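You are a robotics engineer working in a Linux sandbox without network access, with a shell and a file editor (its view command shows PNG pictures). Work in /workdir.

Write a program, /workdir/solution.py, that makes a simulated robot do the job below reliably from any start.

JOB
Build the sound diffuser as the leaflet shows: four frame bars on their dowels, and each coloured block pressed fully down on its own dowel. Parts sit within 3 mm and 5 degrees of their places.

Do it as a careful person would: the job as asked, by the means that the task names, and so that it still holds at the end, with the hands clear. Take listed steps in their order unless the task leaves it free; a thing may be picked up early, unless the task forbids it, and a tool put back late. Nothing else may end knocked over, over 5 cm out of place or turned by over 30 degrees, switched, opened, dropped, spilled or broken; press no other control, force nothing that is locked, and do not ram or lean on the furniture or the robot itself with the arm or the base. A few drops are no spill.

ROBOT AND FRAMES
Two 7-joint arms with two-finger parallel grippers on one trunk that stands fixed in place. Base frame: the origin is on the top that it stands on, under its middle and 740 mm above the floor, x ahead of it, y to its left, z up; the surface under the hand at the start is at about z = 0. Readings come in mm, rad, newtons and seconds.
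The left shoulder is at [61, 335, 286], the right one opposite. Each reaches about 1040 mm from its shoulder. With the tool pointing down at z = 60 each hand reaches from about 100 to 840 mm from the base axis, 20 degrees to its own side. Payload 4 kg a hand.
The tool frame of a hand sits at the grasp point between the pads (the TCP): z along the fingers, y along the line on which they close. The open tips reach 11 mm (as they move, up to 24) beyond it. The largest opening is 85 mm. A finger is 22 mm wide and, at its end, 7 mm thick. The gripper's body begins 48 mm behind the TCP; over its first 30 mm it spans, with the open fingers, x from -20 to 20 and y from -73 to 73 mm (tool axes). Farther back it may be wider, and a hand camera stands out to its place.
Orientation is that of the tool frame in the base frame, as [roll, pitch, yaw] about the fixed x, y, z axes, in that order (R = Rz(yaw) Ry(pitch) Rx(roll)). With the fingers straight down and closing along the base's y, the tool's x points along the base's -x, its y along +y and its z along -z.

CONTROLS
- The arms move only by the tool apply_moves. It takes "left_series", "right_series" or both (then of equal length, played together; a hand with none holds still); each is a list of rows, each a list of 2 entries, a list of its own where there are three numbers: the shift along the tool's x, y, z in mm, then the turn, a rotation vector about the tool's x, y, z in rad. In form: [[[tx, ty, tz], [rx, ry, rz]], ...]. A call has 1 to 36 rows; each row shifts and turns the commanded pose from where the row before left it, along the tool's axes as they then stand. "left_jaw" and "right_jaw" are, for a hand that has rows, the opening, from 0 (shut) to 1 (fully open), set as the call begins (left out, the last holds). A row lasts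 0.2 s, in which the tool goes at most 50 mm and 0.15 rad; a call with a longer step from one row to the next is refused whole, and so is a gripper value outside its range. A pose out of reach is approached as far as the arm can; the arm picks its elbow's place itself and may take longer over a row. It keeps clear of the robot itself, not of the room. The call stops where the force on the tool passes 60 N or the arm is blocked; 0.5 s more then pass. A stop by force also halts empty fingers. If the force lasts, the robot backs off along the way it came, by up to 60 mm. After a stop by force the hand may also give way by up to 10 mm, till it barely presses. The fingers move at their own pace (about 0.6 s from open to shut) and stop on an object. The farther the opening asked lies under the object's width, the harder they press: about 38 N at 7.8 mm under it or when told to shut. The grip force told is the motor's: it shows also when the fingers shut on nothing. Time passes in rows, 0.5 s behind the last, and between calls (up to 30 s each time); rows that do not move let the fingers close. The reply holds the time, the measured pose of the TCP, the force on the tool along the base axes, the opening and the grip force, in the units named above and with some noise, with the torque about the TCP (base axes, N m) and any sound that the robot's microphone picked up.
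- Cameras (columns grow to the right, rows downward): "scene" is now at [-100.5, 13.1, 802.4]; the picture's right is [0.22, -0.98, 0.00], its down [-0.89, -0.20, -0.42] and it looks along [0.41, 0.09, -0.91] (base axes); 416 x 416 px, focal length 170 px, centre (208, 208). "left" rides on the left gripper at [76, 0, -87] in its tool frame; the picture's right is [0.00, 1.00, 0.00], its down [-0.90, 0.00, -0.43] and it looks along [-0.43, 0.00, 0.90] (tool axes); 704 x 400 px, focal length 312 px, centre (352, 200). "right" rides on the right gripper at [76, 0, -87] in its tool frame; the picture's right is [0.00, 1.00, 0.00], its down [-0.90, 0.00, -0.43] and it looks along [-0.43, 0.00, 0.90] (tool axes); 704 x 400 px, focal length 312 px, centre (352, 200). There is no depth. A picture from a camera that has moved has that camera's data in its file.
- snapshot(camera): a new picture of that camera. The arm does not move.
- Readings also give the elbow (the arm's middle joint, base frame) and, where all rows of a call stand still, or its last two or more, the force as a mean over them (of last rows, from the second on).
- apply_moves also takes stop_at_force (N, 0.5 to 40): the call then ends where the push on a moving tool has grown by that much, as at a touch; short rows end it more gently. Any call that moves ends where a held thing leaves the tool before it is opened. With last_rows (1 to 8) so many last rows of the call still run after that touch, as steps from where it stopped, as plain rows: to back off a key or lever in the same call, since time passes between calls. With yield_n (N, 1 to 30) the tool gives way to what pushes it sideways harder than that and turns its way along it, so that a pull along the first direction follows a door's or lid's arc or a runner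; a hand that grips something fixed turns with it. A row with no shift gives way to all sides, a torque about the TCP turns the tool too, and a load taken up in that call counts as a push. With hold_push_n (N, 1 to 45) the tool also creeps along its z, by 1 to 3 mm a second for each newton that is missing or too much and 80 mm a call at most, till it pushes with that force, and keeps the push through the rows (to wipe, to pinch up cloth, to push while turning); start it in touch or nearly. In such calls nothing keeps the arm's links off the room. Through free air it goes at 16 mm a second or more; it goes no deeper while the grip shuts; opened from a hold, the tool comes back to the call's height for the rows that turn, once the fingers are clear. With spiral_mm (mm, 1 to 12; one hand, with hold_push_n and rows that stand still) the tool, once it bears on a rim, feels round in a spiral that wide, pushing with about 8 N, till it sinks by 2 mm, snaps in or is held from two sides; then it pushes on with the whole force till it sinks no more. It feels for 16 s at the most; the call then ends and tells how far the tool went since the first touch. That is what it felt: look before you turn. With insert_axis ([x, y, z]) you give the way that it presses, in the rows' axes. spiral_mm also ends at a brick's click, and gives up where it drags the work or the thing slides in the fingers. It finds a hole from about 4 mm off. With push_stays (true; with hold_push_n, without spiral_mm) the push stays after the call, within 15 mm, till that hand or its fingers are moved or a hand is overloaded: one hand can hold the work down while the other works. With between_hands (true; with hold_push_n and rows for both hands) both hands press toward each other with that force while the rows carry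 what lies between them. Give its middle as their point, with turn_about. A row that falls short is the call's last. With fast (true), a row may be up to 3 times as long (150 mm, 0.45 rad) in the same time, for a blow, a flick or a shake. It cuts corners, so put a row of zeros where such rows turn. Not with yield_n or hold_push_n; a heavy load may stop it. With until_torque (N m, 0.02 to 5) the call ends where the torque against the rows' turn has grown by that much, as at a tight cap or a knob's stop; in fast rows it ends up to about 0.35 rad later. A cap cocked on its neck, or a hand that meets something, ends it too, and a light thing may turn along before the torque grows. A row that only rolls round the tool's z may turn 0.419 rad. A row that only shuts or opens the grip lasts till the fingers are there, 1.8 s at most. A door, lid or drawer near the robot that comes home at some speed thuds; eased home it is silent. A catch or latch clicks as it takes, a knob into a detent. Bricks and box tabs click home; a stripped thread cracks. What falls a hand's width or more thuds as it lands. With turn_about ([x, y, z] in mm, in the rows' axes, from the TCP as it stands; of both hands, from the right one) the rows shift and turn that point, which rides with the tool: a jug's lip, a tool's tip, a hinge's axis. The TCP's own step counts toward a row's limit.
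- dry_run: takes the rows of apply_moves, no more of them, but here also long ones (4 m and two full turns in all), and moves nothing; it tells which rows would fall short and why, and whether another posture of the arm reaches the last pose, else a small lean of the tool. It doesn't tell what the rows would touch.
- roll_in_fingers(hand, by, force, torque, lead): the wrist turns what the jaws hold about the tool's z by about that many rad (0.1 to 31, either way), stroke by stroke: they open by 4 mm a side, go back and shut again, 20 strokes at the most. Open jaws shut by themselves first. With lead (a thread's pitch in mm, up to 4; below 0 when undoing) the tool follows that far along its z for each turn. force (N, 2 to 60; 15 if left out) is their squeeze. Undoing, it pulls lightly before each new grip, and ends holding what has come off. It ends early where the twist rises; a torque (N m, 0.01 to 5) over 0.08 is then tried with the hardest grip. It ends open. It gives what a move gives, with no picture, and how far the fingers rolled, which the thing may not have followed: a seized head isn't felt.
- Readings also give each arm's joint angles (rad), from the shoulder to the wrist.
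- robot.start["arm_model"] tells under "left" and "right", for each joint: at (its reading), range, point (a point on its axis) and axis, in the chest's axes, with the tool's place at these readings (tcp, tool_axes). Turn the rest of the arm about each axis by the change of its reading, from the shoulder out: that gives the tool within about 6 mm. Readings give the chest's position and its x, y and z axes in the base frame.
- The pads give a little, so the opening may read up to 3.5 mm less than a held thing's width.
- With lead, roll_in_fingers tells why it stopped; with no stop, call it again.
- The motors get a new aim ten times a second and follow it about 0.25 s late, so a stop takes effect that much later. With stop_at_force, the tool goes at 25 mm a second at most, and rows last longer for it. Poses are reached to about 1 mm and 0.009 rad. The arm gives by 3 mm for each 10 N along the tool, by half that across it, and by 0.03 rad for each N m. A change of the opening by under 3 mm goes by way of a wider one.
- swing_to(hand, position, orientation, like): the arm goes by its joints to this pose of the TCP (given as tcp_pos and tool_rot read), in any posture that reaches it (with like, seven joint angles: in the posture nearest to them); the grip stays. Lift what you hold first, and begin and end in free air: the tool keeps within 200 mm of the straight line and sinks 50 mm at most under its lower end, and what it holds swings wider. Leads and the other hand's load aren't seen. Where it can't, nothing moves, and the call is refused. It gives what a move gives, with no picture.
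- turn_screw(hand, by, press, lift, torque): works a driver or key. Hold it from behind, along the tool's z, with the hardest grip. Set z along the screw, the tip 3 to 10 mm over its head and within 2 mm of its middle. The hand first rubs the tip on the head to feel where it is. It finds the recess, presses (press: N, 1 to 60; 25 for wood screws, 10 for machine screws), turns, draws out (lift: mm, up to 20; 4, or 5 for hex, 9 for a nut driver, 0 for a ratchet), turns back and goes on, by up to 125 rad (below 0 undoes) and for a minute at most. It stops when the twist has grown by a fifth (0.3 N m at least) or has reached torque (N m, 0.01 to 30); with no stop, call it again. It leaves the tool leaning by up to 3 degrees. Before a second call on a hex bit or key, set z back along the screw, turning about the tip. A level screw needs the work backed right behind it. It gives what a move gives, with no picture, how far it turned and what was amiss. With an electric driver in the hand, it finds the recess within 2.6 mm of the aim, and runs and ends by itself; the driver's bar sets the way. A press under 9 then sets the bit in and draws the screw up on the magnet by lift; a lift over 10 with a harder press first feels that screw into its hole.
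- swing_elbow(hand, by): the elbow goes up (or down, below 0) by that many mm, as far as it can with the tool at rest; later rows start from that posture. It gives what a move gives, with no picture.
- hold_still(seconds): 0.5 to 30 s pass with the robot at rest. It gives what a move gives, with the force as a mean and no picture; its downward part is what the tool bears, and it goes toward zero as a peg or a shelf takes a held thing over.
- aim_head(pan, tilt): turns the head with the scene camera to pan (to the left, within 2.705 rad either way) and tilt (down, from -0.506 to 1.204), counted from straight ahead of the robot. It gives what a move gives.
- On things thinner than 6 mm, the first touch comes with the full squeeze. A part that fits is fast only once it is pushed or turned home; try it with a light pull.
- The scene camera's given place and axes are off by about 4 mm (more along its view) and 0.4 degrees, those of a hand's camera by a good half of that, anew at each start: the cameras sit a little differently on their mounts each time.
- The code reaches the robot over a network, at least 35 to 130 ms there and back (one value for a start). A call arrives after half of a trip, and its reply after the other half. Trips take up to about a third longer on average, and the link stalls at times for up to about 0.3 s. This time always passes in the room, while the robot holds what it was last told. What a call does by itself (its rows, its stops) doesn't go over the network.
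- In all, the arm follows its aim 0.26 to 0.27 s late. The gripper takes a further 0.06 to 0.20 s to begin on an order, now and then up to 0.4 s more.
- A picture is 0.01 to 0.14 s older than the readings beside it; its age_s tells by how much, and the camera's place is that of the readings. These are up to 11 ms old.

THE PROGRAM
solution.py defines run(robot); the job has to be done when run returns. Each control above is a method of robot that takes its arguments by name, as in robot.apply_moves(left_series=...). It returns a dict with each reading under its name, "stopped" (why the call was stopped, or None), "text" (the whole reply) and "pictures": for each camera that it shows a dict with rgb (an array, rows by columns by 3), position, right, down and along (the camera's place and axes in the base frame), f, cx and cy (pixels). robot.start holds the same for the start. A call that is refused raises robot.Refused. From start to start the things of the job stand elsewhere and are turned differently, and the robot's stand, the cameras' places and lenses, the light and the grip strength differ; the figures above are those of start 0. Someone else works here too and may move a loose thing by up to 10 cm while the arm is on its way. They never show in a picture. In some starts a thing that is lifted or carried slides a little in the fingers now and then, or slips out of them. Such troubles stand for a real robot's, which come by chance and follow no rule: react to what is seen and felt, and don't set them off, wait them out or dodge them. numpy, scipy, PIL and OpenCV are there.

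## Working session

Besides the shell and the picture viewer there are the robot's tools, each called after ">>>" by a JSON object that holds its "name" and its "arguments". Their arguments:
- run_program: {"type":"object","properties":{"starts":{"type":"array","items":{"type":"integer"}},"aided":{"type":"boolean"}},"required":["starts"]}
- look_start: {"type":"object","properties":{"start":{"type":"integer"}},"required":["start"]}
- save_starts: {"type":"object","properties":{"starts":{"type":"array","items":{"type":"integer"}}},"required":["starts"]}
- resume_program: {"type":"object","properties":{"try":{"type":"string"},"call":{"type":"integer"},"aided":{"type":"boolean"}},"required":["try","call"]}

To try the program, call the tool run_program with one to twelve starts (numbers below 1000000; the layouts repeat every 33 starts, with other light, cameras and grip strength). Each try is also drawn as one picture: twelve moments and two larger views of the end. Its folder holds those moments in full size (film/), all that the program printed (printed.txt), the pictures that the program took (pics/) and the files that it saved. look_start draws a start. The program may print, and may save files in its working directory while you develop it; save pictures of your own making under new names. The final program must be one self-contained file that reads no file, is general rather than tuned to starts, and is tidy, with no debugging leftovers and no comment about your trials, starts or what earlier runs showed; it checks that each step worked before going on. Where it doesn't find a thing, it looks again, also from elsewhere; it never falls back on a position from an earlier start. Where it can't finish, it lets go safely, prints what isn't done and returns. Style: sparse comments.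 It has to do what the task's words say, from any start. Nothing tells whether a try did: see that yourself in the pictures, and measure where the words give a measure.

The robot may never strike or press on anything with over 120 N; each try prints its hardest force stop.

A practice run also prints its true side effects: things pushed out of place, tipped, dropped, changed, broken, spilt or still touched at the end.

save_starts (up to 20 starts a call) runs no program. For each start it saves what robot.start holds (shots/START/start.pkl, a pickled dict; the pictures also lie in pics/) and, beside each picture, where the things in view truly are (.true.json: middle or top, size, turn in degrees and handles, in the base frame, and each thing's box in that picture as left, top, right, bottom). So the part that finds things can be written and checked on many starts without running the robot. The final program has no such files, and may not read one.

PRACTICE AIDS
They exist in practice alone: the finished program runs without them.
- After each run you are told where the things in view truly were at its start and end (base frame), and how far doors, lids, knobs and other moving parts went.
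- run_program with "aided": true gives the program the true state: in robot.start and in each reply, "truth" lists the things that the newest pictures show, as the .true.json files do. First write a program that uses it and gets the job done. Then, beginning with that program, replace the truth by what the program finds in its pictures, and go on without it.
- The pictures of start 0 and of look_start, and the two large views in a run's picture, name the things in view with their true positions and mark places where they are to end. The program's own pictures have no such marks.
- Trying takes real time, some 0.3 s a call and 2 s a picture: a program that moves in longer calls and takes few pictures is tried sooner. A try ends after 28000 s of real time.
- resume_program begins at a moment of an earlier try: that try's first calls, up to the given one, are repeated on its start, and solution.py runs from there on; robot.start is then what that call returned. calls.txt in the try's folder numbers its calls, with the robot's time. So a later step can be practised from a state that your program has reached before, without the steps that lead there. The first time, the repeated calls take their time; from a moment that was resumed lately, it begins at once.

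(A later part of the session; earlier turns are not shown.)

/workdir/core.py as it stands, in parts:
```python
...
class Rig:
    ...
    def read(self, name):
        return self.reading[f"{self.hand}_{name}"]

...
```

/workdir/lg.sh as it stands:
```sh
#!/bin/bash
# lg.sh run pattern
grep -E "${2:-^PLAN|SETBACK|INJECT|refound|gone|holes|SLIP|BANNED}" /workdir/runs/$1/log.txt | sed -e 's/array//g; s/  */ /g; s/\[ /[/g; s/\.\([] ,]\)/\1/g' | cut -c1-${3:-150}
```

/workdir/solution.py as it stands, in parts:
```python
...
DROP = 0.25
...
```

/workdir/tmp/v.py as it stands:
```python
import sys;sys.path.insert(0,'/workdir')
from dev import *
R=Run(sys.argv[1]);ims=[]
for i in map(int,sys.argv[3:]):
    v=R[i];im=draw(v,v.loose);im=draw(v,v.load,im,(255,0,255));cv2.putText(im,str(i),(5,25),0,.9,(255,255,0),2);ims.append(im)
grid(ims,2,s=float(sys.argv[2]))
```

```bash
cd /workdir && ./lg.sh 017_start21 '^PLAN|SETBACK|INJECT|refound|gone|BANNED|DRY' 135; echo; ./lg.sh 017_start20 '^PLAN|SETBACK|INJECT|refound|gone|BANNED|DRY' 135
```

```text
PLAN bar(push) left [183 490 9] None [136 505 9] 2.0 (-1.89, -0.3) (-1.89, -0.3) [-0.59 -98 21.92] 0 
refound [] {}
PLAN bar left [118 -67 9] 3 [282 53 29] 1.4 (1.66, 0.0) (-3.12, -0.0) [0 0 22.99] 16.0 
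INJECT 17 19 [281.86 53.19 207.75]
SETBACK the bar part slipped out
refound [('bar', ([279, 64, 26]), ([-0.01, -0.28, 0.96]), 0.73)] {'bar': 1}
PLAN bar left [269 -196 9] 1 [262 220 29] 1.5 (3.09, -0.15) (-3.12, -0.15) [0.6 0 23.7] 16.0 
PLAN teal left [410 124 42] None [145 -109 42] 0.0 (1.31, 0.0) (-0.0, -0.0) [0 0 36.21] 16.0 
PLAN teal left [425 429 42] None [517 464 42] 0.3 (2.71, 0.0) (2.36, -0.0) [0 0 36.21] 16.0 
PLAN orange left [392 336 30] None [223 -172 30] 0.9 (-2.87, 0.0) (-3.14, -0.0) [0 0 23.71] 16.0 
PLAN white left [332 360 18] None [103 -235 18] 0.8 (-1.67, -0.3) (-2.36, -0.3) [2.07 -0 20.4 ] 16.0 
INJECT 17 28 [362.52 -79.58 275 ]
SETBACK the white part slipped out
gone teal [396.81 -153.85 42.5 ] 0.24
refound [('teal', ([401, -165, 42]), ([0, 0, 1]), 0.92), ('white', ([396, -118, 18]), ([0, 0, 1]), 0.78)] {'white': 1, 'teal': 1}
PLAN white right [396 -118 18] None [505 -169 18] 2.0 (-1.23, 0.0) (3.14, -0.0) [0 0 27.82] 16.0 
PLAN white right [223 -0 18] None [100 71 18] 0.6 (-1.86, -0.15) (-3.14, -0.15) [1.05 0 19.88] 16.0 
PLAN white right [98 71 18] None [100 -1 18] 0.7 (-1.57, -0.3) (3.14, -0.3) [2.07 0 20.4 ] 16.0 
PLAN orange left [230 359 30] None [103 -235 30] 1.8 (-2.71, -0.45) (-2.36, -0.45) [6.74 0 24.42] 16.0 
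PLAN bar left [270 412 9] None [376 407 9] 1.4 (3.14, -0.3) (-3.14, -0.3) [1.18 0 24.31] 16.0 
PLAN black left [326 296 55] None [100 98 55] 0.7 (-1.51, -0.15) (2.36, -0.15) [6.05 -0 49.01] 16.0 
PLAN teal left [519 462 42] None [286 314 42] 0.6 (-0.8, -0.15) (3.14, -0.15) [4.18 0 36.65] 16.0 
PLAN black left [99 98 55] None [517 479 55] 1.0 (2.35, -0.15) (-0.79, -0.15) [6.05 0 49.01] 16.0 
PLAN teal left [284 315 42] None [100 98 42] 0.7 (-3.14, -0.15) (2.36, -0.15) [4.18 0 36.65] 16.0 
SETBACK the teal part slipped out
refound [('teal', ([184, 219, 55]), ([1 , 0.01, 0 ]), 0.83)] {'teal': 1}
PLAN teal right [184 218 56] None [100 98 18] 1.5 (-0.3, -0.02) (-0.79, -0.0) [26 0 11.71] 16.0 

PLAN bar(push) left [245 545 9] None [195 547 9] 2.0 (-1.62, -0.3) (-1.62, -0.3) [-0.59 -98 21.92] 0 
gone bar [196.21 545.24 9 ] 0.0
refound [('bar', ([302, 512, 9]), ([0, 0, 1]), 0.89)] {'bar': 1}
PLAN bar left [294 -141 9] 0 [381 194 29] 1.2 (3.1, 0.15) (-1.61, 0.15) [-0.6 -0 23.7] 16.0 
SETBACK the bar part slipped out
refound [('bar', ([289, -146, 9]), ([0, 0, 1]), 0.93)] {'bar': 1}
PLAN bar left [290 -86 9] 0 [382 191 29] 1.2 (0.07, -0.15) (1.52, -0.15) [0.6 0 23.7] 16.0 
INJECT 18 19 [382.2 188.05 175.11]
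SETBACK the bar part slipped out
refound [('bar', ([414, 174, 9]), ([0, 0, 1]), 0.9)] {'bar': 1}
PLAN bar left [302 512 9] 0 [382 192 29] 1.2 (3.08, -0.15) (1.53, -0.15) [0.6 0 23.7] 16.0 
SETBACK the bar part slipped out
refound [('bar', ([297, 482, 7]), ([0.01, -0.28, 0.96]), 0.93)] {'bar': 1}
PLAN bar left [289 -145 9] 0 [381 193 29] 1.2 (0.08, 0.15) (-1.61, 0.15) [-0.6 0 23.7] 16.0 
SETBACK the bar part slipped out
refound [('bar', ([289, -143, 9]), ([0, 0, 1]), 0.92)] {'bar': 1}
PLAN bar left [288 -143 9] None [100 -190 84] 4.1 (-3.14, 0.45) (3.14, -1.12) [-1.74 0 24.84] 16.0 
SETBACK the bar part slipped out
refound [('bar', ([229, -157, 9]), ([0, 0, 1]), 0.87)] {'bar': 1}
PLAN bar left [229 -157 9] None [100 -190 84] 4.1 (3.13, 0.45) (3.14, -1.12) [-1.74 0 24.84] 16.0 
PLAN bar right [100 -190 84] None [100 227 9] 10.6 (-1.57, -1.0) (-0.79, 0.57) [65.21 0 64.37] 16.0 
PLAN bar right [96 226 9] 2 [213 180 29] 1.3 (2.45, -0.15) (-1.61, -0.15) [-12.26 0 25.64] 16.0 
PLAN bar(push) right [413 175 9] None [415 225 9] 0.7 (3.12, -0.0) (3.12, -0.0) [0 -98 21.83] 0 
refound [] {}
PLAN bar left [415 224 9] None [166 -169 9] 7.9 (-1.59, -0.3) (3.14, -0.3) [-60.91 0 43.52] 8.0 
PLAN bar left [167 -170 9] None [166 -169 84] 4.0 (-3.14, 0.45) (-2.36, -1.12) [-1.74 0 24.84] 16.0 
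PLAN bar right [166 -169 84] None [100 155 9] 8.1 (2.36, -1.15) (3.14, 0.42) [70.74 -0 54.9 ] 16.0 
INJECT 11 27 [246.87 -65.61 305.24]
SETBACK the bar part slipped out
refound [('bar', ([277, -54, 9]), ([0, 0, 1]), 0.89)] {'bar': 1}
PLAN bar left [277 -54 9] None [100 -193 84] 7.1 (3.07, 0.45) (-3.14, -1.12) [-25.15 0 13.54] 16.0 
DRY left hand would fall short: row 10, 12 (row 10: the arm would meet the robot's body; short by 3.0 mm and 0.035 rad; another posture
BANNED
PLAN bar left [100 -193 84] None [166 -169 9] 9.0 (-0.0, -1.0) (3.14, 0.57) [65.21 0 64.37] 16.0 
PLAN bar left [162 -168 9] 0 [380 192 29] 1.2 (3.14, 0.15) (-1.61, 0.15) [-0.6 0 23.7] 16.0 
PLAN white left [413 443 18] None [166 -169 18] 0.2 (-3.08, 0.0) (3.14, -0.0) [0 0 19.21] 16.0 
INJECT 27 28 [166 -169 177.27]
SETBACK the white part slipped out
refound [('white', ([178, -166, 18]), ([0, 0, 1]), 0.75)] {'white': 1}
PLAN teal left [339 343 42] None [265 -85 42] 0.3 (2.9, 0.0) (1.57, -0.0) [0 0 36.21] 16.0 
PLAN teal right [236 30 42] None [100 74 42] 0.4 (-1.48, 0.0) (3.14, -0.0) [0 0 36.21] 16.0 
PLAN orange right [471 54 30] None [265 14 30] 0.2 (-0.77, 0.0) (-1.57, -0.0) [0 0 23.71] 16.0 
PLAN white right [465 168 18] None [406 -115 18] 0.4 (-1.3, 0.0) (1.57, -0.0) [0 0 19.21] 16.0 
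PLAN orange right [266 15 30] None [508 -115 30] 0.4 (-1.58, 0.0) (-1.57, -0.0) [0 0 23.71] 16.0 
PLAN teal left [464 261 42] None [265 14 42] 0.6 (-1.31, 0.0) (-0.0, -0.0) [0 0 36.21] 16.0 
PLAN teal left [266 14 42] None [370 359 42] 0.6 (0.01, 0.0) (-1.57, -0.0) [0 0 36.21] 16.0 
PLAN teal left [371 359 42] None [265 14 42] 0.2 (-1.56, 0.0) (-0.0, -0.0) [0 0 36.21] 16.0 
PLAN teal left [265 15 42] None [370 359 42] 0.6 (-0.0, 0.0) (-1.57, -0.0) [0 0 36.21] 16.0 
PLAN teal left [370 360 42] None [265 14 42] 0.2 (-1.57, 0.0) (-0.0, -0.0) [0 0 36.21] 16.0 
PLAN teal left [265 14 42] None [370 359 42] 0.6 (0.0, 0.0) (-1.57, -0.0) [0 0 36.21] 16.0 
PLAN teal left [372 359 42] None [265 14 42] 0.2 (-1.57, 0.0) (-0.0, -0.0) [0 0 36.21] 16.0 
PLAN teal left [266 14 42] None [370 359 42] 0.6 (0.01, 0.0) (-1.57, -0.0) [0 0 36.21] 16.0 
```

```bash
cd /workdir && ./lg.sh 017_start19 '^PLAN|SETBACK|INJECT|refound|gone|BANNED|DRY' 125 | head -95
```

```text
PLAN bar(push) left [363 -53 9] None [412 -41 9] 0.7 (1.82, -0.0) (1.82, -0.0) [0 -98 21.83] 0 
refound [] {}
PLAN bar left [413 -43 9] 0 [418 186 29] 1.2 (0.22, 0.0) (-1.54, -0.0) [0 0 22.99] 16.0 
SETBACK the bar part slipped out
refound [('bar', ([406, -29, 9]), ([0, 0, 1]), 0.94)] {'bar': 1}
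PLAN bar left [418 -138 9] 0 [418 186 29] 1.2 (0.13, 0.0) (-1.54, -0.0) [0 0 22.99] 16.0 
SETBACK the bar part slipped out
refound [('bar', ([413, -115, 9]), ([0, 0, 1]), 0.93)] {'bar': 1}
PLAN bar left [368 477 9] 0 [418 185 29] 1.2 (3.14, -0.15) (1.6, -0.15) [0.6 0 23.7] 16.0 
SETBACK the bar part slipped out
gone orange [321.77 535.15 30 ] 0.0
refound [('bar', ([370, 456, 9]), ([0, 0, 1]), 0.96), ('orange', ([383, 562, 30]), ([0, 0, 1]), 0.95)] {'bar': 1, 'orange': 1
PLAN bar left [413 -115 9] None [229 -16 84] 4.0 (-3.07, 0.45) (-2.36, -1.12) [-1.74 0 24.84] 16.0 
PLAN bar left [407 -29 9] None [394 -109 84] 7.0 (-3.09, 0.6) (-0.0, -0.97) [-45.18 0 -4.07] 16.0 
PLAN bar right [394 -109 84] None [394 -109 9] 8.4 (1.57, -1.15) (-0.79, 0.42) [70.74 0 54.9 ] 16.0 
SETBACK the fingers did not close on the bar part
gone bar [395.32 -109.97 84 ] 0.01
refound [('bar', ([490, -112, 9]), ([0, 0, 1]), 0.93)] {'bar': 1}
PLAN bar left [490 -112 9] None [142 -235 84] 6.0 (-0.01, -0.8) (0.79, 0.77) [-15.24 0 44.43] 16.0 
PLAN bar right [143 -235 84] None [391 -106 9] 8.4 (2.4, -1.15) (-0.79, 0.42) [70.74 -0 54.9 ] 16.0 
INJECT 30 38 [431.58 -161.78 279.64]
SETBACK the bar part slipped out
refound [('bar', ([443, -122, 9]), ([0, 0, 1]), 0.84)] {'bar': 1}
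PLAN bar right [443 -122 9] None [391 -106 84] 4.2 (-1.58, 0.45) (1.57, -1.12) [-1.74 0 24.84] 16.0 
PLAN bar left [391 -106 84] None [142 -235 9] 9.1 (-1.57, -1.0) (-0.0, 0.57) [65.21 0 64.37] 16.0 
PLAN bar left [143 -237 9] 0 [417 181 29] 1.2 (3.14, -0.15) (1.6, -0.15) [0.6 0 23.7] 16.0 
PLAN bar right [229 -17 84] None [379 -97 9] 9.9 (-0.76, -1.15) (2.36, 0.42) [70.74 0 54.9 ] 16.0 
INJECT 37 38 [317.49 -35.49 172.54]
SETBACK the bar part slipped out
refound [('bar', ([355, -111, 9]), ([0, 0, 1]), 0.91)] {'bar': 1}
PLAN bar right [355 -111 9] None [262 -34 84] 5.1 (-0.97, 0.45) (2.36, -1.12) [-1.74 -0 24.84] 16.0 
PLAN bar right [262 -34 84] None [379 -97 9] 8.6 (-0.79, -1.15) (2.36, 0.42) [70.74 0 54.9 ] 16.0 
PLAN bar right [375 -94 9] 2 [248 162 29] 0.9 (-0.78, 0.0) (-1.54, -0.0) [-13 0 22.99] 16.0 
PLAN bar left [370 456 9] None [262 -34 9] 1.5 (3.07, -0.15) (0.79, -0.15) [0.6 -0 23.7] 16.0 
PLAN bar left [260 -35 9] None [142 -235 84] 4.3 (0.78, 0.45) (-2.36, -1.12) [-1.74 -0 24.84] 16.0 
PLAN bar right [142 -235 84] None [379 -97 9] 8.5 (2.36, -1.15) (2.36, 0.42) [70.74 0 54.9 ] 16.0 
INJECT 19 20 [317.49 -35.49 171.38]
SETBACK the bar part slipped out
refound [('bar', ([327, -131, 9]), ([0, 0, 1]), 0.94)] {'bar': 1}
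PLAN bar left [326 -131 9] 3 [344 90 29] 1.7 (2.23, 0.0) (-3.11, -0.0) [0 0 22.99] 16.0 
PLAN white left [234 448 18] None [262 -34 18] 0.7 (3.1, -0.3) (3.14, -0.3) [2.07 -0 20.4 ] 16.0 
INJECT 15 26 [393.5 180.7 275 ]
SETBACK the white part slipped out
gone white [139.17 255.81 17.5 ] 0.3
refound [('white', ([446, 696, 18]), ([0, 0, 1]), 0.6), ('white', ([68, 251, 18]), ([0, 0, 1]), 0.57)] {'white': 2}
PLAN teal right [179 326 42] None [262 -34 42] 0.9 (2.44, -0.15) (2.36, -0.15) [4.18 0 36.65] 16.0 
PLAN bar left [85 410 9] None [376 -94 9] 8.5 (3.03, -0.6) (0.79, -0.6) [-51.39 0 62 ] 16.0 
PLAN bar left [379 -96 9] 1 [322 258 29] 1.2 (0.79, -0.15) (-3.11, -0.15) [0.6 -0 23.7] 16.0 
SETBACK the bar part did not go onto its dowel
refound [] {}
PLAN bar left [343 255 265] None [124 23 9] 1.4 (-1.71, 0.0) (2.36, -0.15) [2.28 0.42 23.9 ] 0 
PLAN bar left [127 23 9] 1 [321 256 29] 1.2 (2.36, -0.15) (-3.1, -0.15) [0.6 -0 23.7] 16.0 
PLAN white(push) left [332 425 18] None [284 412 18] 2.2 (-1.33, -0.3) (-1.33, -0.3) [-3.1 -32 13.8] 0 
refound [] {}
PLAN white left [448 696 18] 5 [349 229 38] 0.6 (-1.44, 0.15) (-1.53, 0.15) [-1.05 0 19.88] 16.0 
SETBACK the white part is not where it was
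gone white [446.76 691.53 17.5 ] 0.25
refound [('white', ([132, 312, 18]), ([0, 0, 1]), 0.41)] {'white': 1}
PLAN white left [285 412 18] 5 [349 228 38] 1.5 (-2.88, -0.3) (1.61, -0.3) [3.25 0 28.22] 16.0 
PLAN black right [141 150 55] None [145 26 55] 0.4 (-0.39, 0.0) (-1.57, -0.0) [0 0 48.71] 16.0 
PLAN teal right [468 68 42] None [370 -97 42] 0.0 (-0.18, 0.0) (-1.57, -0.0) [0 0 36.21] 16.0 
SETBACK the teal part slipped out
refound [('teal', ([466, 70, 42]), ([0, 0, 1]), 0.91)] {'teal': 1}
PLAN orange right [373 33 30] None [373 -94 30] 0.0 (-0.89, 0.0) (-1.57, -0.0) [0 0 23.71] 16.0 
PLAN teal right [466 70 42] None [139 146 42] 0.0 (-0.2, 0.0) (-1.57, -0.0) [0 0 36.21] 16.0 
PLAN teal right [140 146 42] None [418 2 42] 0.2 (-1.58, 0.0) (-1.57, -0.0) [0 0 36.21] 16.0 
INJECT 16 17 [418 2 220.65]
SETBACK the teal part slipped out
refound [('teal', ([418, 3, 42]), ([0, 0, 1]), 0.93)] {'teal': 1}
PLAN teal right [418 3 42] None [139 146 42] 0.0 (-1.66, 0.0) (-1.57, -0.0) [0 0 36.21] 16.0 
PLAN teal right [140 147 42] None [409 2 42] 0.2 (-1.58, 0.0) (-1.57, -0.0) [0 0 36.21] 16.0 
PLAN teal right [409 2 42] None [139 146 42] 0.0 (-1.58, 0.0) (-1.57, -0.0) [0 0 36.21] 16.0 
SETBACK the teal part slipped out
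refound [('teal', ([467, 2, 18]), ([-1, 0, 0]), 0.94)] {'teal': 1}
SETBACK no white part can be taken
refound [] {}
SETBACK no white part can be taken
refound [] {}
SETBACK no white part can be taken
refound [] {}
SETBACK no white part can be taken
refound [] {}
SETBACK no white part can be taken
refound [] {}
SETBACK no white part can be taken
```

```bash
cd /workdir && grep -B7 -m3 'SETBACK the bar part slipped' runs/017_start19/log.txt | cut -c1-215; echo;  grep -B5 -m5 'SETBACK the bar part slipped' runs/017_start20/log.txt | grep -E 'mv|SETB' | cut -c1-215
```

```text
      mv 128.4 l [413.9 -42.   77. ] e [ 0.9  1.3 -1.1] [ 4.  1. -5.] F [-0.1, 0.6, 0.0] w 33.5 q3 -1.0  
    pic 19
  part [-0.16  0.22  0.  ] 0.0 0.97
      mv 129.3 l [413.8 -41.8  68. ] e [ 0.9  1.2 -1.4] [ 2.  0. -3.] F [-0.8, 0.1, 0.2] w 33.5 q3 -1.0  
      mv 131.2 l [411.8 -42.7  33.2] e [ 1.6  0.7 -0.4] [ 2.  0. -3.] F [0.0, 0.3, 0.2] w 33.5 q3 -0.96  
      mv 133.0 l [411.8 -42.7  33.2] e [ 1.6  0.8 -0.5] [ 2.  0. -3.] F [-0.5, -0.5, -0.5] w 18.1 q3 -0.96  
      mv 135.4 l [411.8 -42.7 174.8] e [0.1 0.8 0.1] [ 2.  0. -3.] F [-0.1, -0.5, 0.0] w 0.0 q3 -1.11 stopped in row 6 (left hand): the held thing left the tool; the commanded p 
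SETBACK the bar part slipped out
--
      mv 166.9 l [ 418.8 -137.2   77. ] e [ 0.8 -0.   0.7] [1. 4. 2.] F [0.0, -0.2, 1.0] w 34.4 q3 -1.0  
    pic 26
  part [-0.6   0.37  0.  ] 0.07 0.98
      mv 167.8 l [ 418.2 -136.8   68. ] e [1.2 0.1 0.4] [-1.  4.  1.] F [-0.2, -0.6, -0.1] w 34.4 q3 -1.01  
      mv 169.8 l [ 415.8 -137.    31.4] e [ 2.3 -0.5  0.8] [1. 4. 1.] F [-0.6, -0.9, 0.3] w 34.4 q3 -0.98  
      mv 171.4 l [ 415.8 -137.    31.4] e [ 2.3 -0.5  0.7] [1. 4. 1.] F [0.3, 0.5, -0.6] w 17.8 q3 -0.98  
      mv 173.5 l [ 415.8 -137.   174.6] e [0.1 0.3 1.6] [-6.  1.  0.] F [0.4, 1.0, 0.7] w 0.1 q3 -1.08 stopped in row 6 (left hand): the held thing left the tool; the commanded p 
SETBACK the bar part slipped out
--
      mv 205.3 l [371.  477.8  77.5] e [-0.9 -0.6  0.5] [ 0. -2.  2.] F [0.0, -0.1, 0.5] w 34.6 q3 -0.45  
    pic 33
  part [-0.12 -0.27  0.  ] 0.11 0.99
      mv 206.2 l [370.8 477.5  68.5] e [-0.3 -0.1 -0.1] [ 0. -2.  2.] F [-0.7, 0.0, 0.9] w 34.6 q3 -0.43  
      mv 208.3 l [370.  477.9  32.8] e [-0.7 -0.2 -0.8] [ 0. -2.  2.] F [-0.3, -0.7, -0.1] w 34.6 q3 -0.37  
      mv 210.0 l [370.  477.9  32.8] e [-0.4  0.  -0.8] [ 0. -2.  4.] F [-0.3, -0.2, -0.2] w 18.1 q3 -0.37  
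      mv 212.2 l [370.  477.9 174. ] e [ 0.2 -0.6  0.8] [ 4. -7. -0.] F [0.6, 0.0, 0.1] w 0.0 q3 -0.54 stopped in row 6 (left hand): the held thing left the tool; the commanded p 
SETBACK the bar part slipped out

      mv 136.4 l [ 291.5 -141.2   68.5] e [ 1.  -0.6 -3.3] [-4. -7. -0.] F [-0.1, 0.0, -0.1] w 34.5 q3 -0.5  
      mv 138.3 l [ 289.6 -140.7   35.9] e [ 0.5 -0.3 -3. ] [-4. -9. -0.] F [0.6, 0.5, 0.1] w 34.5 q3 -0.49  
      mv 140.1 l [ 289.6 -140.7   35.9] e [ 0.6 -0.3 -3.1] [-4. -9. -0.] F [-0.8, 0.0, 0.5] w 18.2 q3 -0.49  
      mv 142.3 l [ 289.6 -140.7  175.5] e [-1.5  0.8 -5. ] [-4. -7. -0.] F [-0.3, 0.4, 0.2] w 0.0 q3 -0.59 stopped in row 6 (left hand): the held thing left the tool; the commanded p 
SETBACK the bar part slipped out
      mv 182.3 l [288.6 -87.1  34.7] e [-3.6  0.4 -1.8] [ 4. -3. -4.] F [0.0, -0.8, -0.2] w 18.0 q3 -1.11  
      mv 184.1 l [288.6 -87.1 175.1] e [-1.2  0.4 -0.6] [-1. -2. -5.] F [-0.1, -1.0, 0.3] w 18.0 q3 -1.31  
      mv 188.1 l [382.2 188.  208.4] e [ 0.4 -3.1  0.5] [ 1. -2. -3.] F [-1.0, -0.7, -0.9] w 18.0 q3 -1.27  
      mv 189.4 l [382.2 188.  175.1] e [-0.4 -3.8 -0.5] [ 2.  0. -1.] F [-0.2, 0.4, 0.2] w 30.6 q3 -1.17  {'heard': 'thud'}
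SETBACK the bar part slipped out
      mv 221.8 l [304.6 510.9  68.5] e [ 2.  -0.3 -1.3] [ 2. -0. -2.] F [-0.8, -1.0, -1.3] w 33.9 q3 -1.0  
      mv 223.8 l [301.5 511.9  34.2] e [ 1.3 -0.7 -0.7] [ 2. -0. -2.] F [-0.3, 0.1, -0.5] w 33.9 q3 -0.91  
      mv 225.6 l [301.5 511.9  34.2] e [ 1.3 -0.7 -0.6] [ 2. -1. -1.] F [-0.2, 0.1, 1.2] w 18.0 q3 -0.91  
      mv 227.7 l [301.5 511.9 175.8] e [ 1.8 -3.5  0.9] [ 3. -5. -2.] F [0.2, 0.0, -0.2] w 0.0 q3 -1.26 stopped in row 6 (left hand): the held thing left the tool; the commanded p 
SETBACK the bar part slipped out
      mv 262.7 l [ 291.4 -145.9   68.5] e [-1.3  1.5 -3.7] [ 2. -1. -3.] F [0.3, -0.3, 0.7] w 33.7 q3 -1.45  
      mv 264.6 l [ 291.9 -147.7   36.4] e [-0.4 -0.1 -2.2] [ 2.  0. -3.] F [0.1, -0.7, -0.9] w 33.7 q3 -1.41  
      mv 266.3 l [ 291.9 -147.7   36.4] e [-0.2 -0.2 -2.4] [ 2. -1. -3.] F [-0.8, 0.1, 0.0] w 17.9 q3 -1.41  
      mv 268.6 l [ 291.9 -147.7  175.9] e [-3.9 -0.9  1.2] [ 2.  0. -3.] F [-1.0, -0.1, 0.4] w 0.0 q3 -1.55 stopped in row 6 (left hand): the held thing left the tool; the commanded p 
SETBACK the bar part slipped out
      mv 316.8 l [ 278.6 -143.3   68.1] e [-0.5 -2.9 -0.8] [-2.  0. -4.] F [-0.7, 0.0, -1.3] w 34.5 q3 -0.6  
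      mv 318.8 l [ 278.3 -140.3   33. ] e [-1.8 -4.  -2.7] [-4.  0. -5.] F [-0.7, 0.6, 1.2] w 34.5 q3 -0.57  
      mv 320.5 l [ 278.3 -140.3   33. ] e [-0.7 -3.6 -2.5] [-4. -2. -3.] F [0.5, -0.6, 0.3] w 17.9 q3 -0.57  
      mv 322.3 l [ 278.3 -140.3  172.7] e [-0.   1.2 -1.5] [-5.  1. -3.] F [0.9, 0.6, -1.0] w 17.9 q3 -0.7  
      mv 325.1 l [ 123.1 -190.   235.5] e [76.2  2.2 38.9] [   -1. -1111.    -5.] F [0.7, -0.5, -0.1] w 0.0 q3 -0.91 stopped in row 12 (left hand): the held thing left the tool; the commanded  {'heard': 'thud'}
SETBACK the bar part slipped out
```

```bash
cd /workdir && cat > t14.py <<'EOF'
import glob,re,sys,collections
tot=collections.Counter()
for f in sorted(glob.glob('runs/*/log.txt')):
    if f[5:8]<sys.argv[1]:continue
    L=open(f).read().split('\n');ev=[];n=0;kind=None;inj=False;t0=None;last=None
    for l in L:
        if l.startswith('PLAN'):
            w=l.split();kind,hand=w[1],w[2][0];inj=False;n+=1;tot[kind]+=1;t0=None;seen=False
        if l.startswith('INJECT'):inj=True
        m=re.match(r'\s+mv (\S+) .* w (\S+) ',l)
        if m and kind:
            t,wd=float(m[1]),float(m[2])
            if t0 is None and abs(wd-(18 if kind=='bar' else 35.5))<1.6:t0=t
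            r=re.search(r'row (\d+).*held thing left',l)
            if r and not inj:ev.append(f"{n}{kind[:3]}-{hand}:DROP@{t-(t0 or t):.1f}");tot[kind+' drop']+=1
        if 'SLIP' in l and l.startswith('  held'):
            v=[float(x) for x in l[l.index('[')+1:l.index(']')].split()]
            s=(v[0]**2+v[2]**2)**.5
            if s>2.5:ev.append(f"{n}{kind[:3]}-{hand}:{s:.0f}mm");tot[kind+' slide']+=1
    print(f[5:-8],n,' '.join(ev))
print(sorted(tot.items()))
EOF
python t14.py 011
```

```text
011_start1 11 
011_start12 7 
011_start13 15 
011_start15 1 
011_start17 1 
011_start4 2 
012_start4 0 
013_start0 20 5bar-l:DROP@2.2 11ora-l:5mm
013_start1 18 6whi-l:3mm
013_start12 18 
014_start2 19 
014_start5 19 
014_start6 19 6whi-r:DROP@4.4
014_start7 6 
014_start8 16 14tea-r:10mm 14tea-r:5mm 14tea-r:DROP@19.8 15tea-l:6mm 16tea-l:41mm 16tea-l:13mm
014_start9 12 3bar-r:DROP@3.7 7whi-l:8mm 11ora-r:20mm 11ora-r:9mm 11ora-r:5mm 12ora-r:9mm 12ora-r:14mm 12ora-r:DROP@83.4
015_start11 19 2bar-r:5mm 18bar-r:25mm
015_start14 28 
016_start11 29 25tea-l:3mm
016_start16 29 
016_start18 31 11bar-l:9mm 23ora-l:26mm 24ora-r:10mm
016_start19 32 1bar-r:6mm 7bar-l:3mm 17ora-l:DROP@4.8 21ora-l:DROP@5.4 22ora-l:8mm 23ora-l:11mm
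017_start19 37 2bar-l:DROP@2.4 3bar-l:DROP@2.1 4bar-l:DROP@2.2 6bar-l:10mm 23bar-l:9mm 25bar-l:8mm 37tea-r:DROP@4.1
017_start20 30 2bar-l:DROP@2.2 4bar-l:DROP@2.1 5bar-l:DROP@2.3 6bar-l:DROP@4.6 12bar-l:15mm 14bar-l:6mm 15bar-l:13mm 20ora-r:17mm
017_start21 17 16tea-l:DROP@5.9
[('bar', 157), ('bar drop', 9), ('bar slide', 11), ('bar(push)', 4), ('black', 38), ('orange', 84), ('orange drop', 3), ('orange slide', 11), ('teal', 81), ('teal drop', 3), ('teal slide', 6), ('white', 71), ('white drop', 1), ('white slide', 2), ('white(push)', 1)]
```

```bash
cd /workdir && grep -nE 'pic|gone white|refound|did not close' runs/017_start19/log.txt | grep -B4 -A1 -E 'gone white .139|did not close' | cut -c1-120; grep -A22 -E 'PLAN bar left \[407' runs/017_start19/log.txt | cut -c1-170
```

```text
167:    pic 44
173:    pic 45
178:    pic 46
180:    pic 47
185:SETBACK the fingers did not close on the bar part
189:    pic 48
--
535:    pic 113
547:    pic 114
549:    pic 115
551:    pic 116
553:gone white [139.17 255.81  17.5 ] 0.3
554:refound [('white', array([446., 696.,  18.]), array([0., 0., 1.]), 0.6), ('white', array([ 68., 251.,  18.]), array(
PLAN bar left [407. -29.   9.] None [ 394. -109.   84.] 7.0 (-3.09, 0.6) (-0.0, -0.97) [-45.18   0.    -4.07] 16.0 
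      mv 291.9 l [446.4 -26.8 167. ] e [ 0.4 -0.4 -0.5] [ 0.  1. -0.] F [-0.4, 0.3, 0.5] w 33.9 q3 -0.38  
    pic 42
  part [ 3.09 -0.19  0.  ] 0.1 0.93
      mv 293.3 l [449.5 -26.9  76.2] e [ 0.8 -0.4 -2.4] [-1.  1. -3.] F [0.3, 0.6, 0.1] w 33.9 q3 -0.26  
    pic 43
  part [-0.1   0.18  0.  ] 0.1 0.86
      mv 294.2 l [449.4 -26.6  67.2] e [ 0.3 -1.6 -1.7] [-1.  3. -5.] F [-0.3, -0.5, 0.2] w 33.9 q3 -0.25  
      mv 296.2 l [448.5 -24.9  32.6] e [-0.3 -0.9 -2.3] [-1.  3. -5.] F [-0.7, 0.3, 0.2] w 33.9 q3 -0.21  
      mv 298.0 l [448.5 -24.9  32.6] e [-0.4 -0.9 -1.3] [ 0.  3. -3.] F [-0.2, -0.1, 0.6] w 18.2 q3 -0.21  
      mv 299.8 l [448.5 -24.9 173.9] e [ 0.6 -0.8 -1.4] [-1.  3. -4.] F [0.8, -0.1, -1.0] w 18.2 q3 -0.36  
      mv 307.6 l [ 371.8 -109.   187.2] e [ 1.  -0.8 -0.4] [-5. -1. -2.] F [0.0, -0.6, -0.6] w 18.2 q3 -0.88  
    pic 44
  held [  1.72   0.06 -10.24] [ 0.01 -6.88 -0.01] 0.67 1.0 SLIP
      mv 310.1 l [ 375.8 -109.1   72.6] e [-0.6 -0.7  0.5] [-1.  2. -3.] F [-0.2, -0.6, -1.1] w 18.2 q3 -0.84  
      mv 313.0 l [ 375.8 -109.1   17.6] e [-0.5 -1.3 27.3] [-1. -0. -3.] F [0.5, -0.1, 1.3] w 18.2 q3 -0.8 stopped in row 12 (left hand): the force on the tool changed by
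      mv 314.6 l [ 375.8 -109.1   44.9] e [-0.5 -1.3  0. ] [-1. -0. -3.] F [1.1, 0.8, -0.6] w 24.1 q3 -0.8  
      mv 316.3 l [ 375.8 -109.1  165.2] e [-0.1 -0.8  0.3] [-1.  2. -3.] F [-0.3, 0.2, 0.0] w 24.1 q3 -0.93  
    pic 45
      mv 333.6 l [252.2 610.2 395.8] e [ 1.8 -0.1 -0.9] [-3. -2. -1.] F [0.6, -0.3, 0.5] w 24.1 q3 -0.79  
      mv 334.4 l [230. 620. 400.] e [ 1.5 -0.1 -0.5] [-3. -3.  1.] F [0.8, 0.4, 1.3] w 24.1 q3 -0.74  
PLAN bar right [ 394. -109.   84.] None [ 394. -109.    9.] 8.4 (1.57, -1.15) (-0.79, 0.42) [70.74  0.   54.9 ] 16.0 
      mv 343.2 r [ 394.  -130.2  226. ] e [-0.6 -0.1  0.7] [ 2.  1. -1.] F [1.0, -0.2, 0.0] w 34.4 q3 -0.81  
```

```bash
cd /workdir && python tmp/v.py 017_start19 0.8 44 45 46 114 115 116
```

```text
(no output)
```

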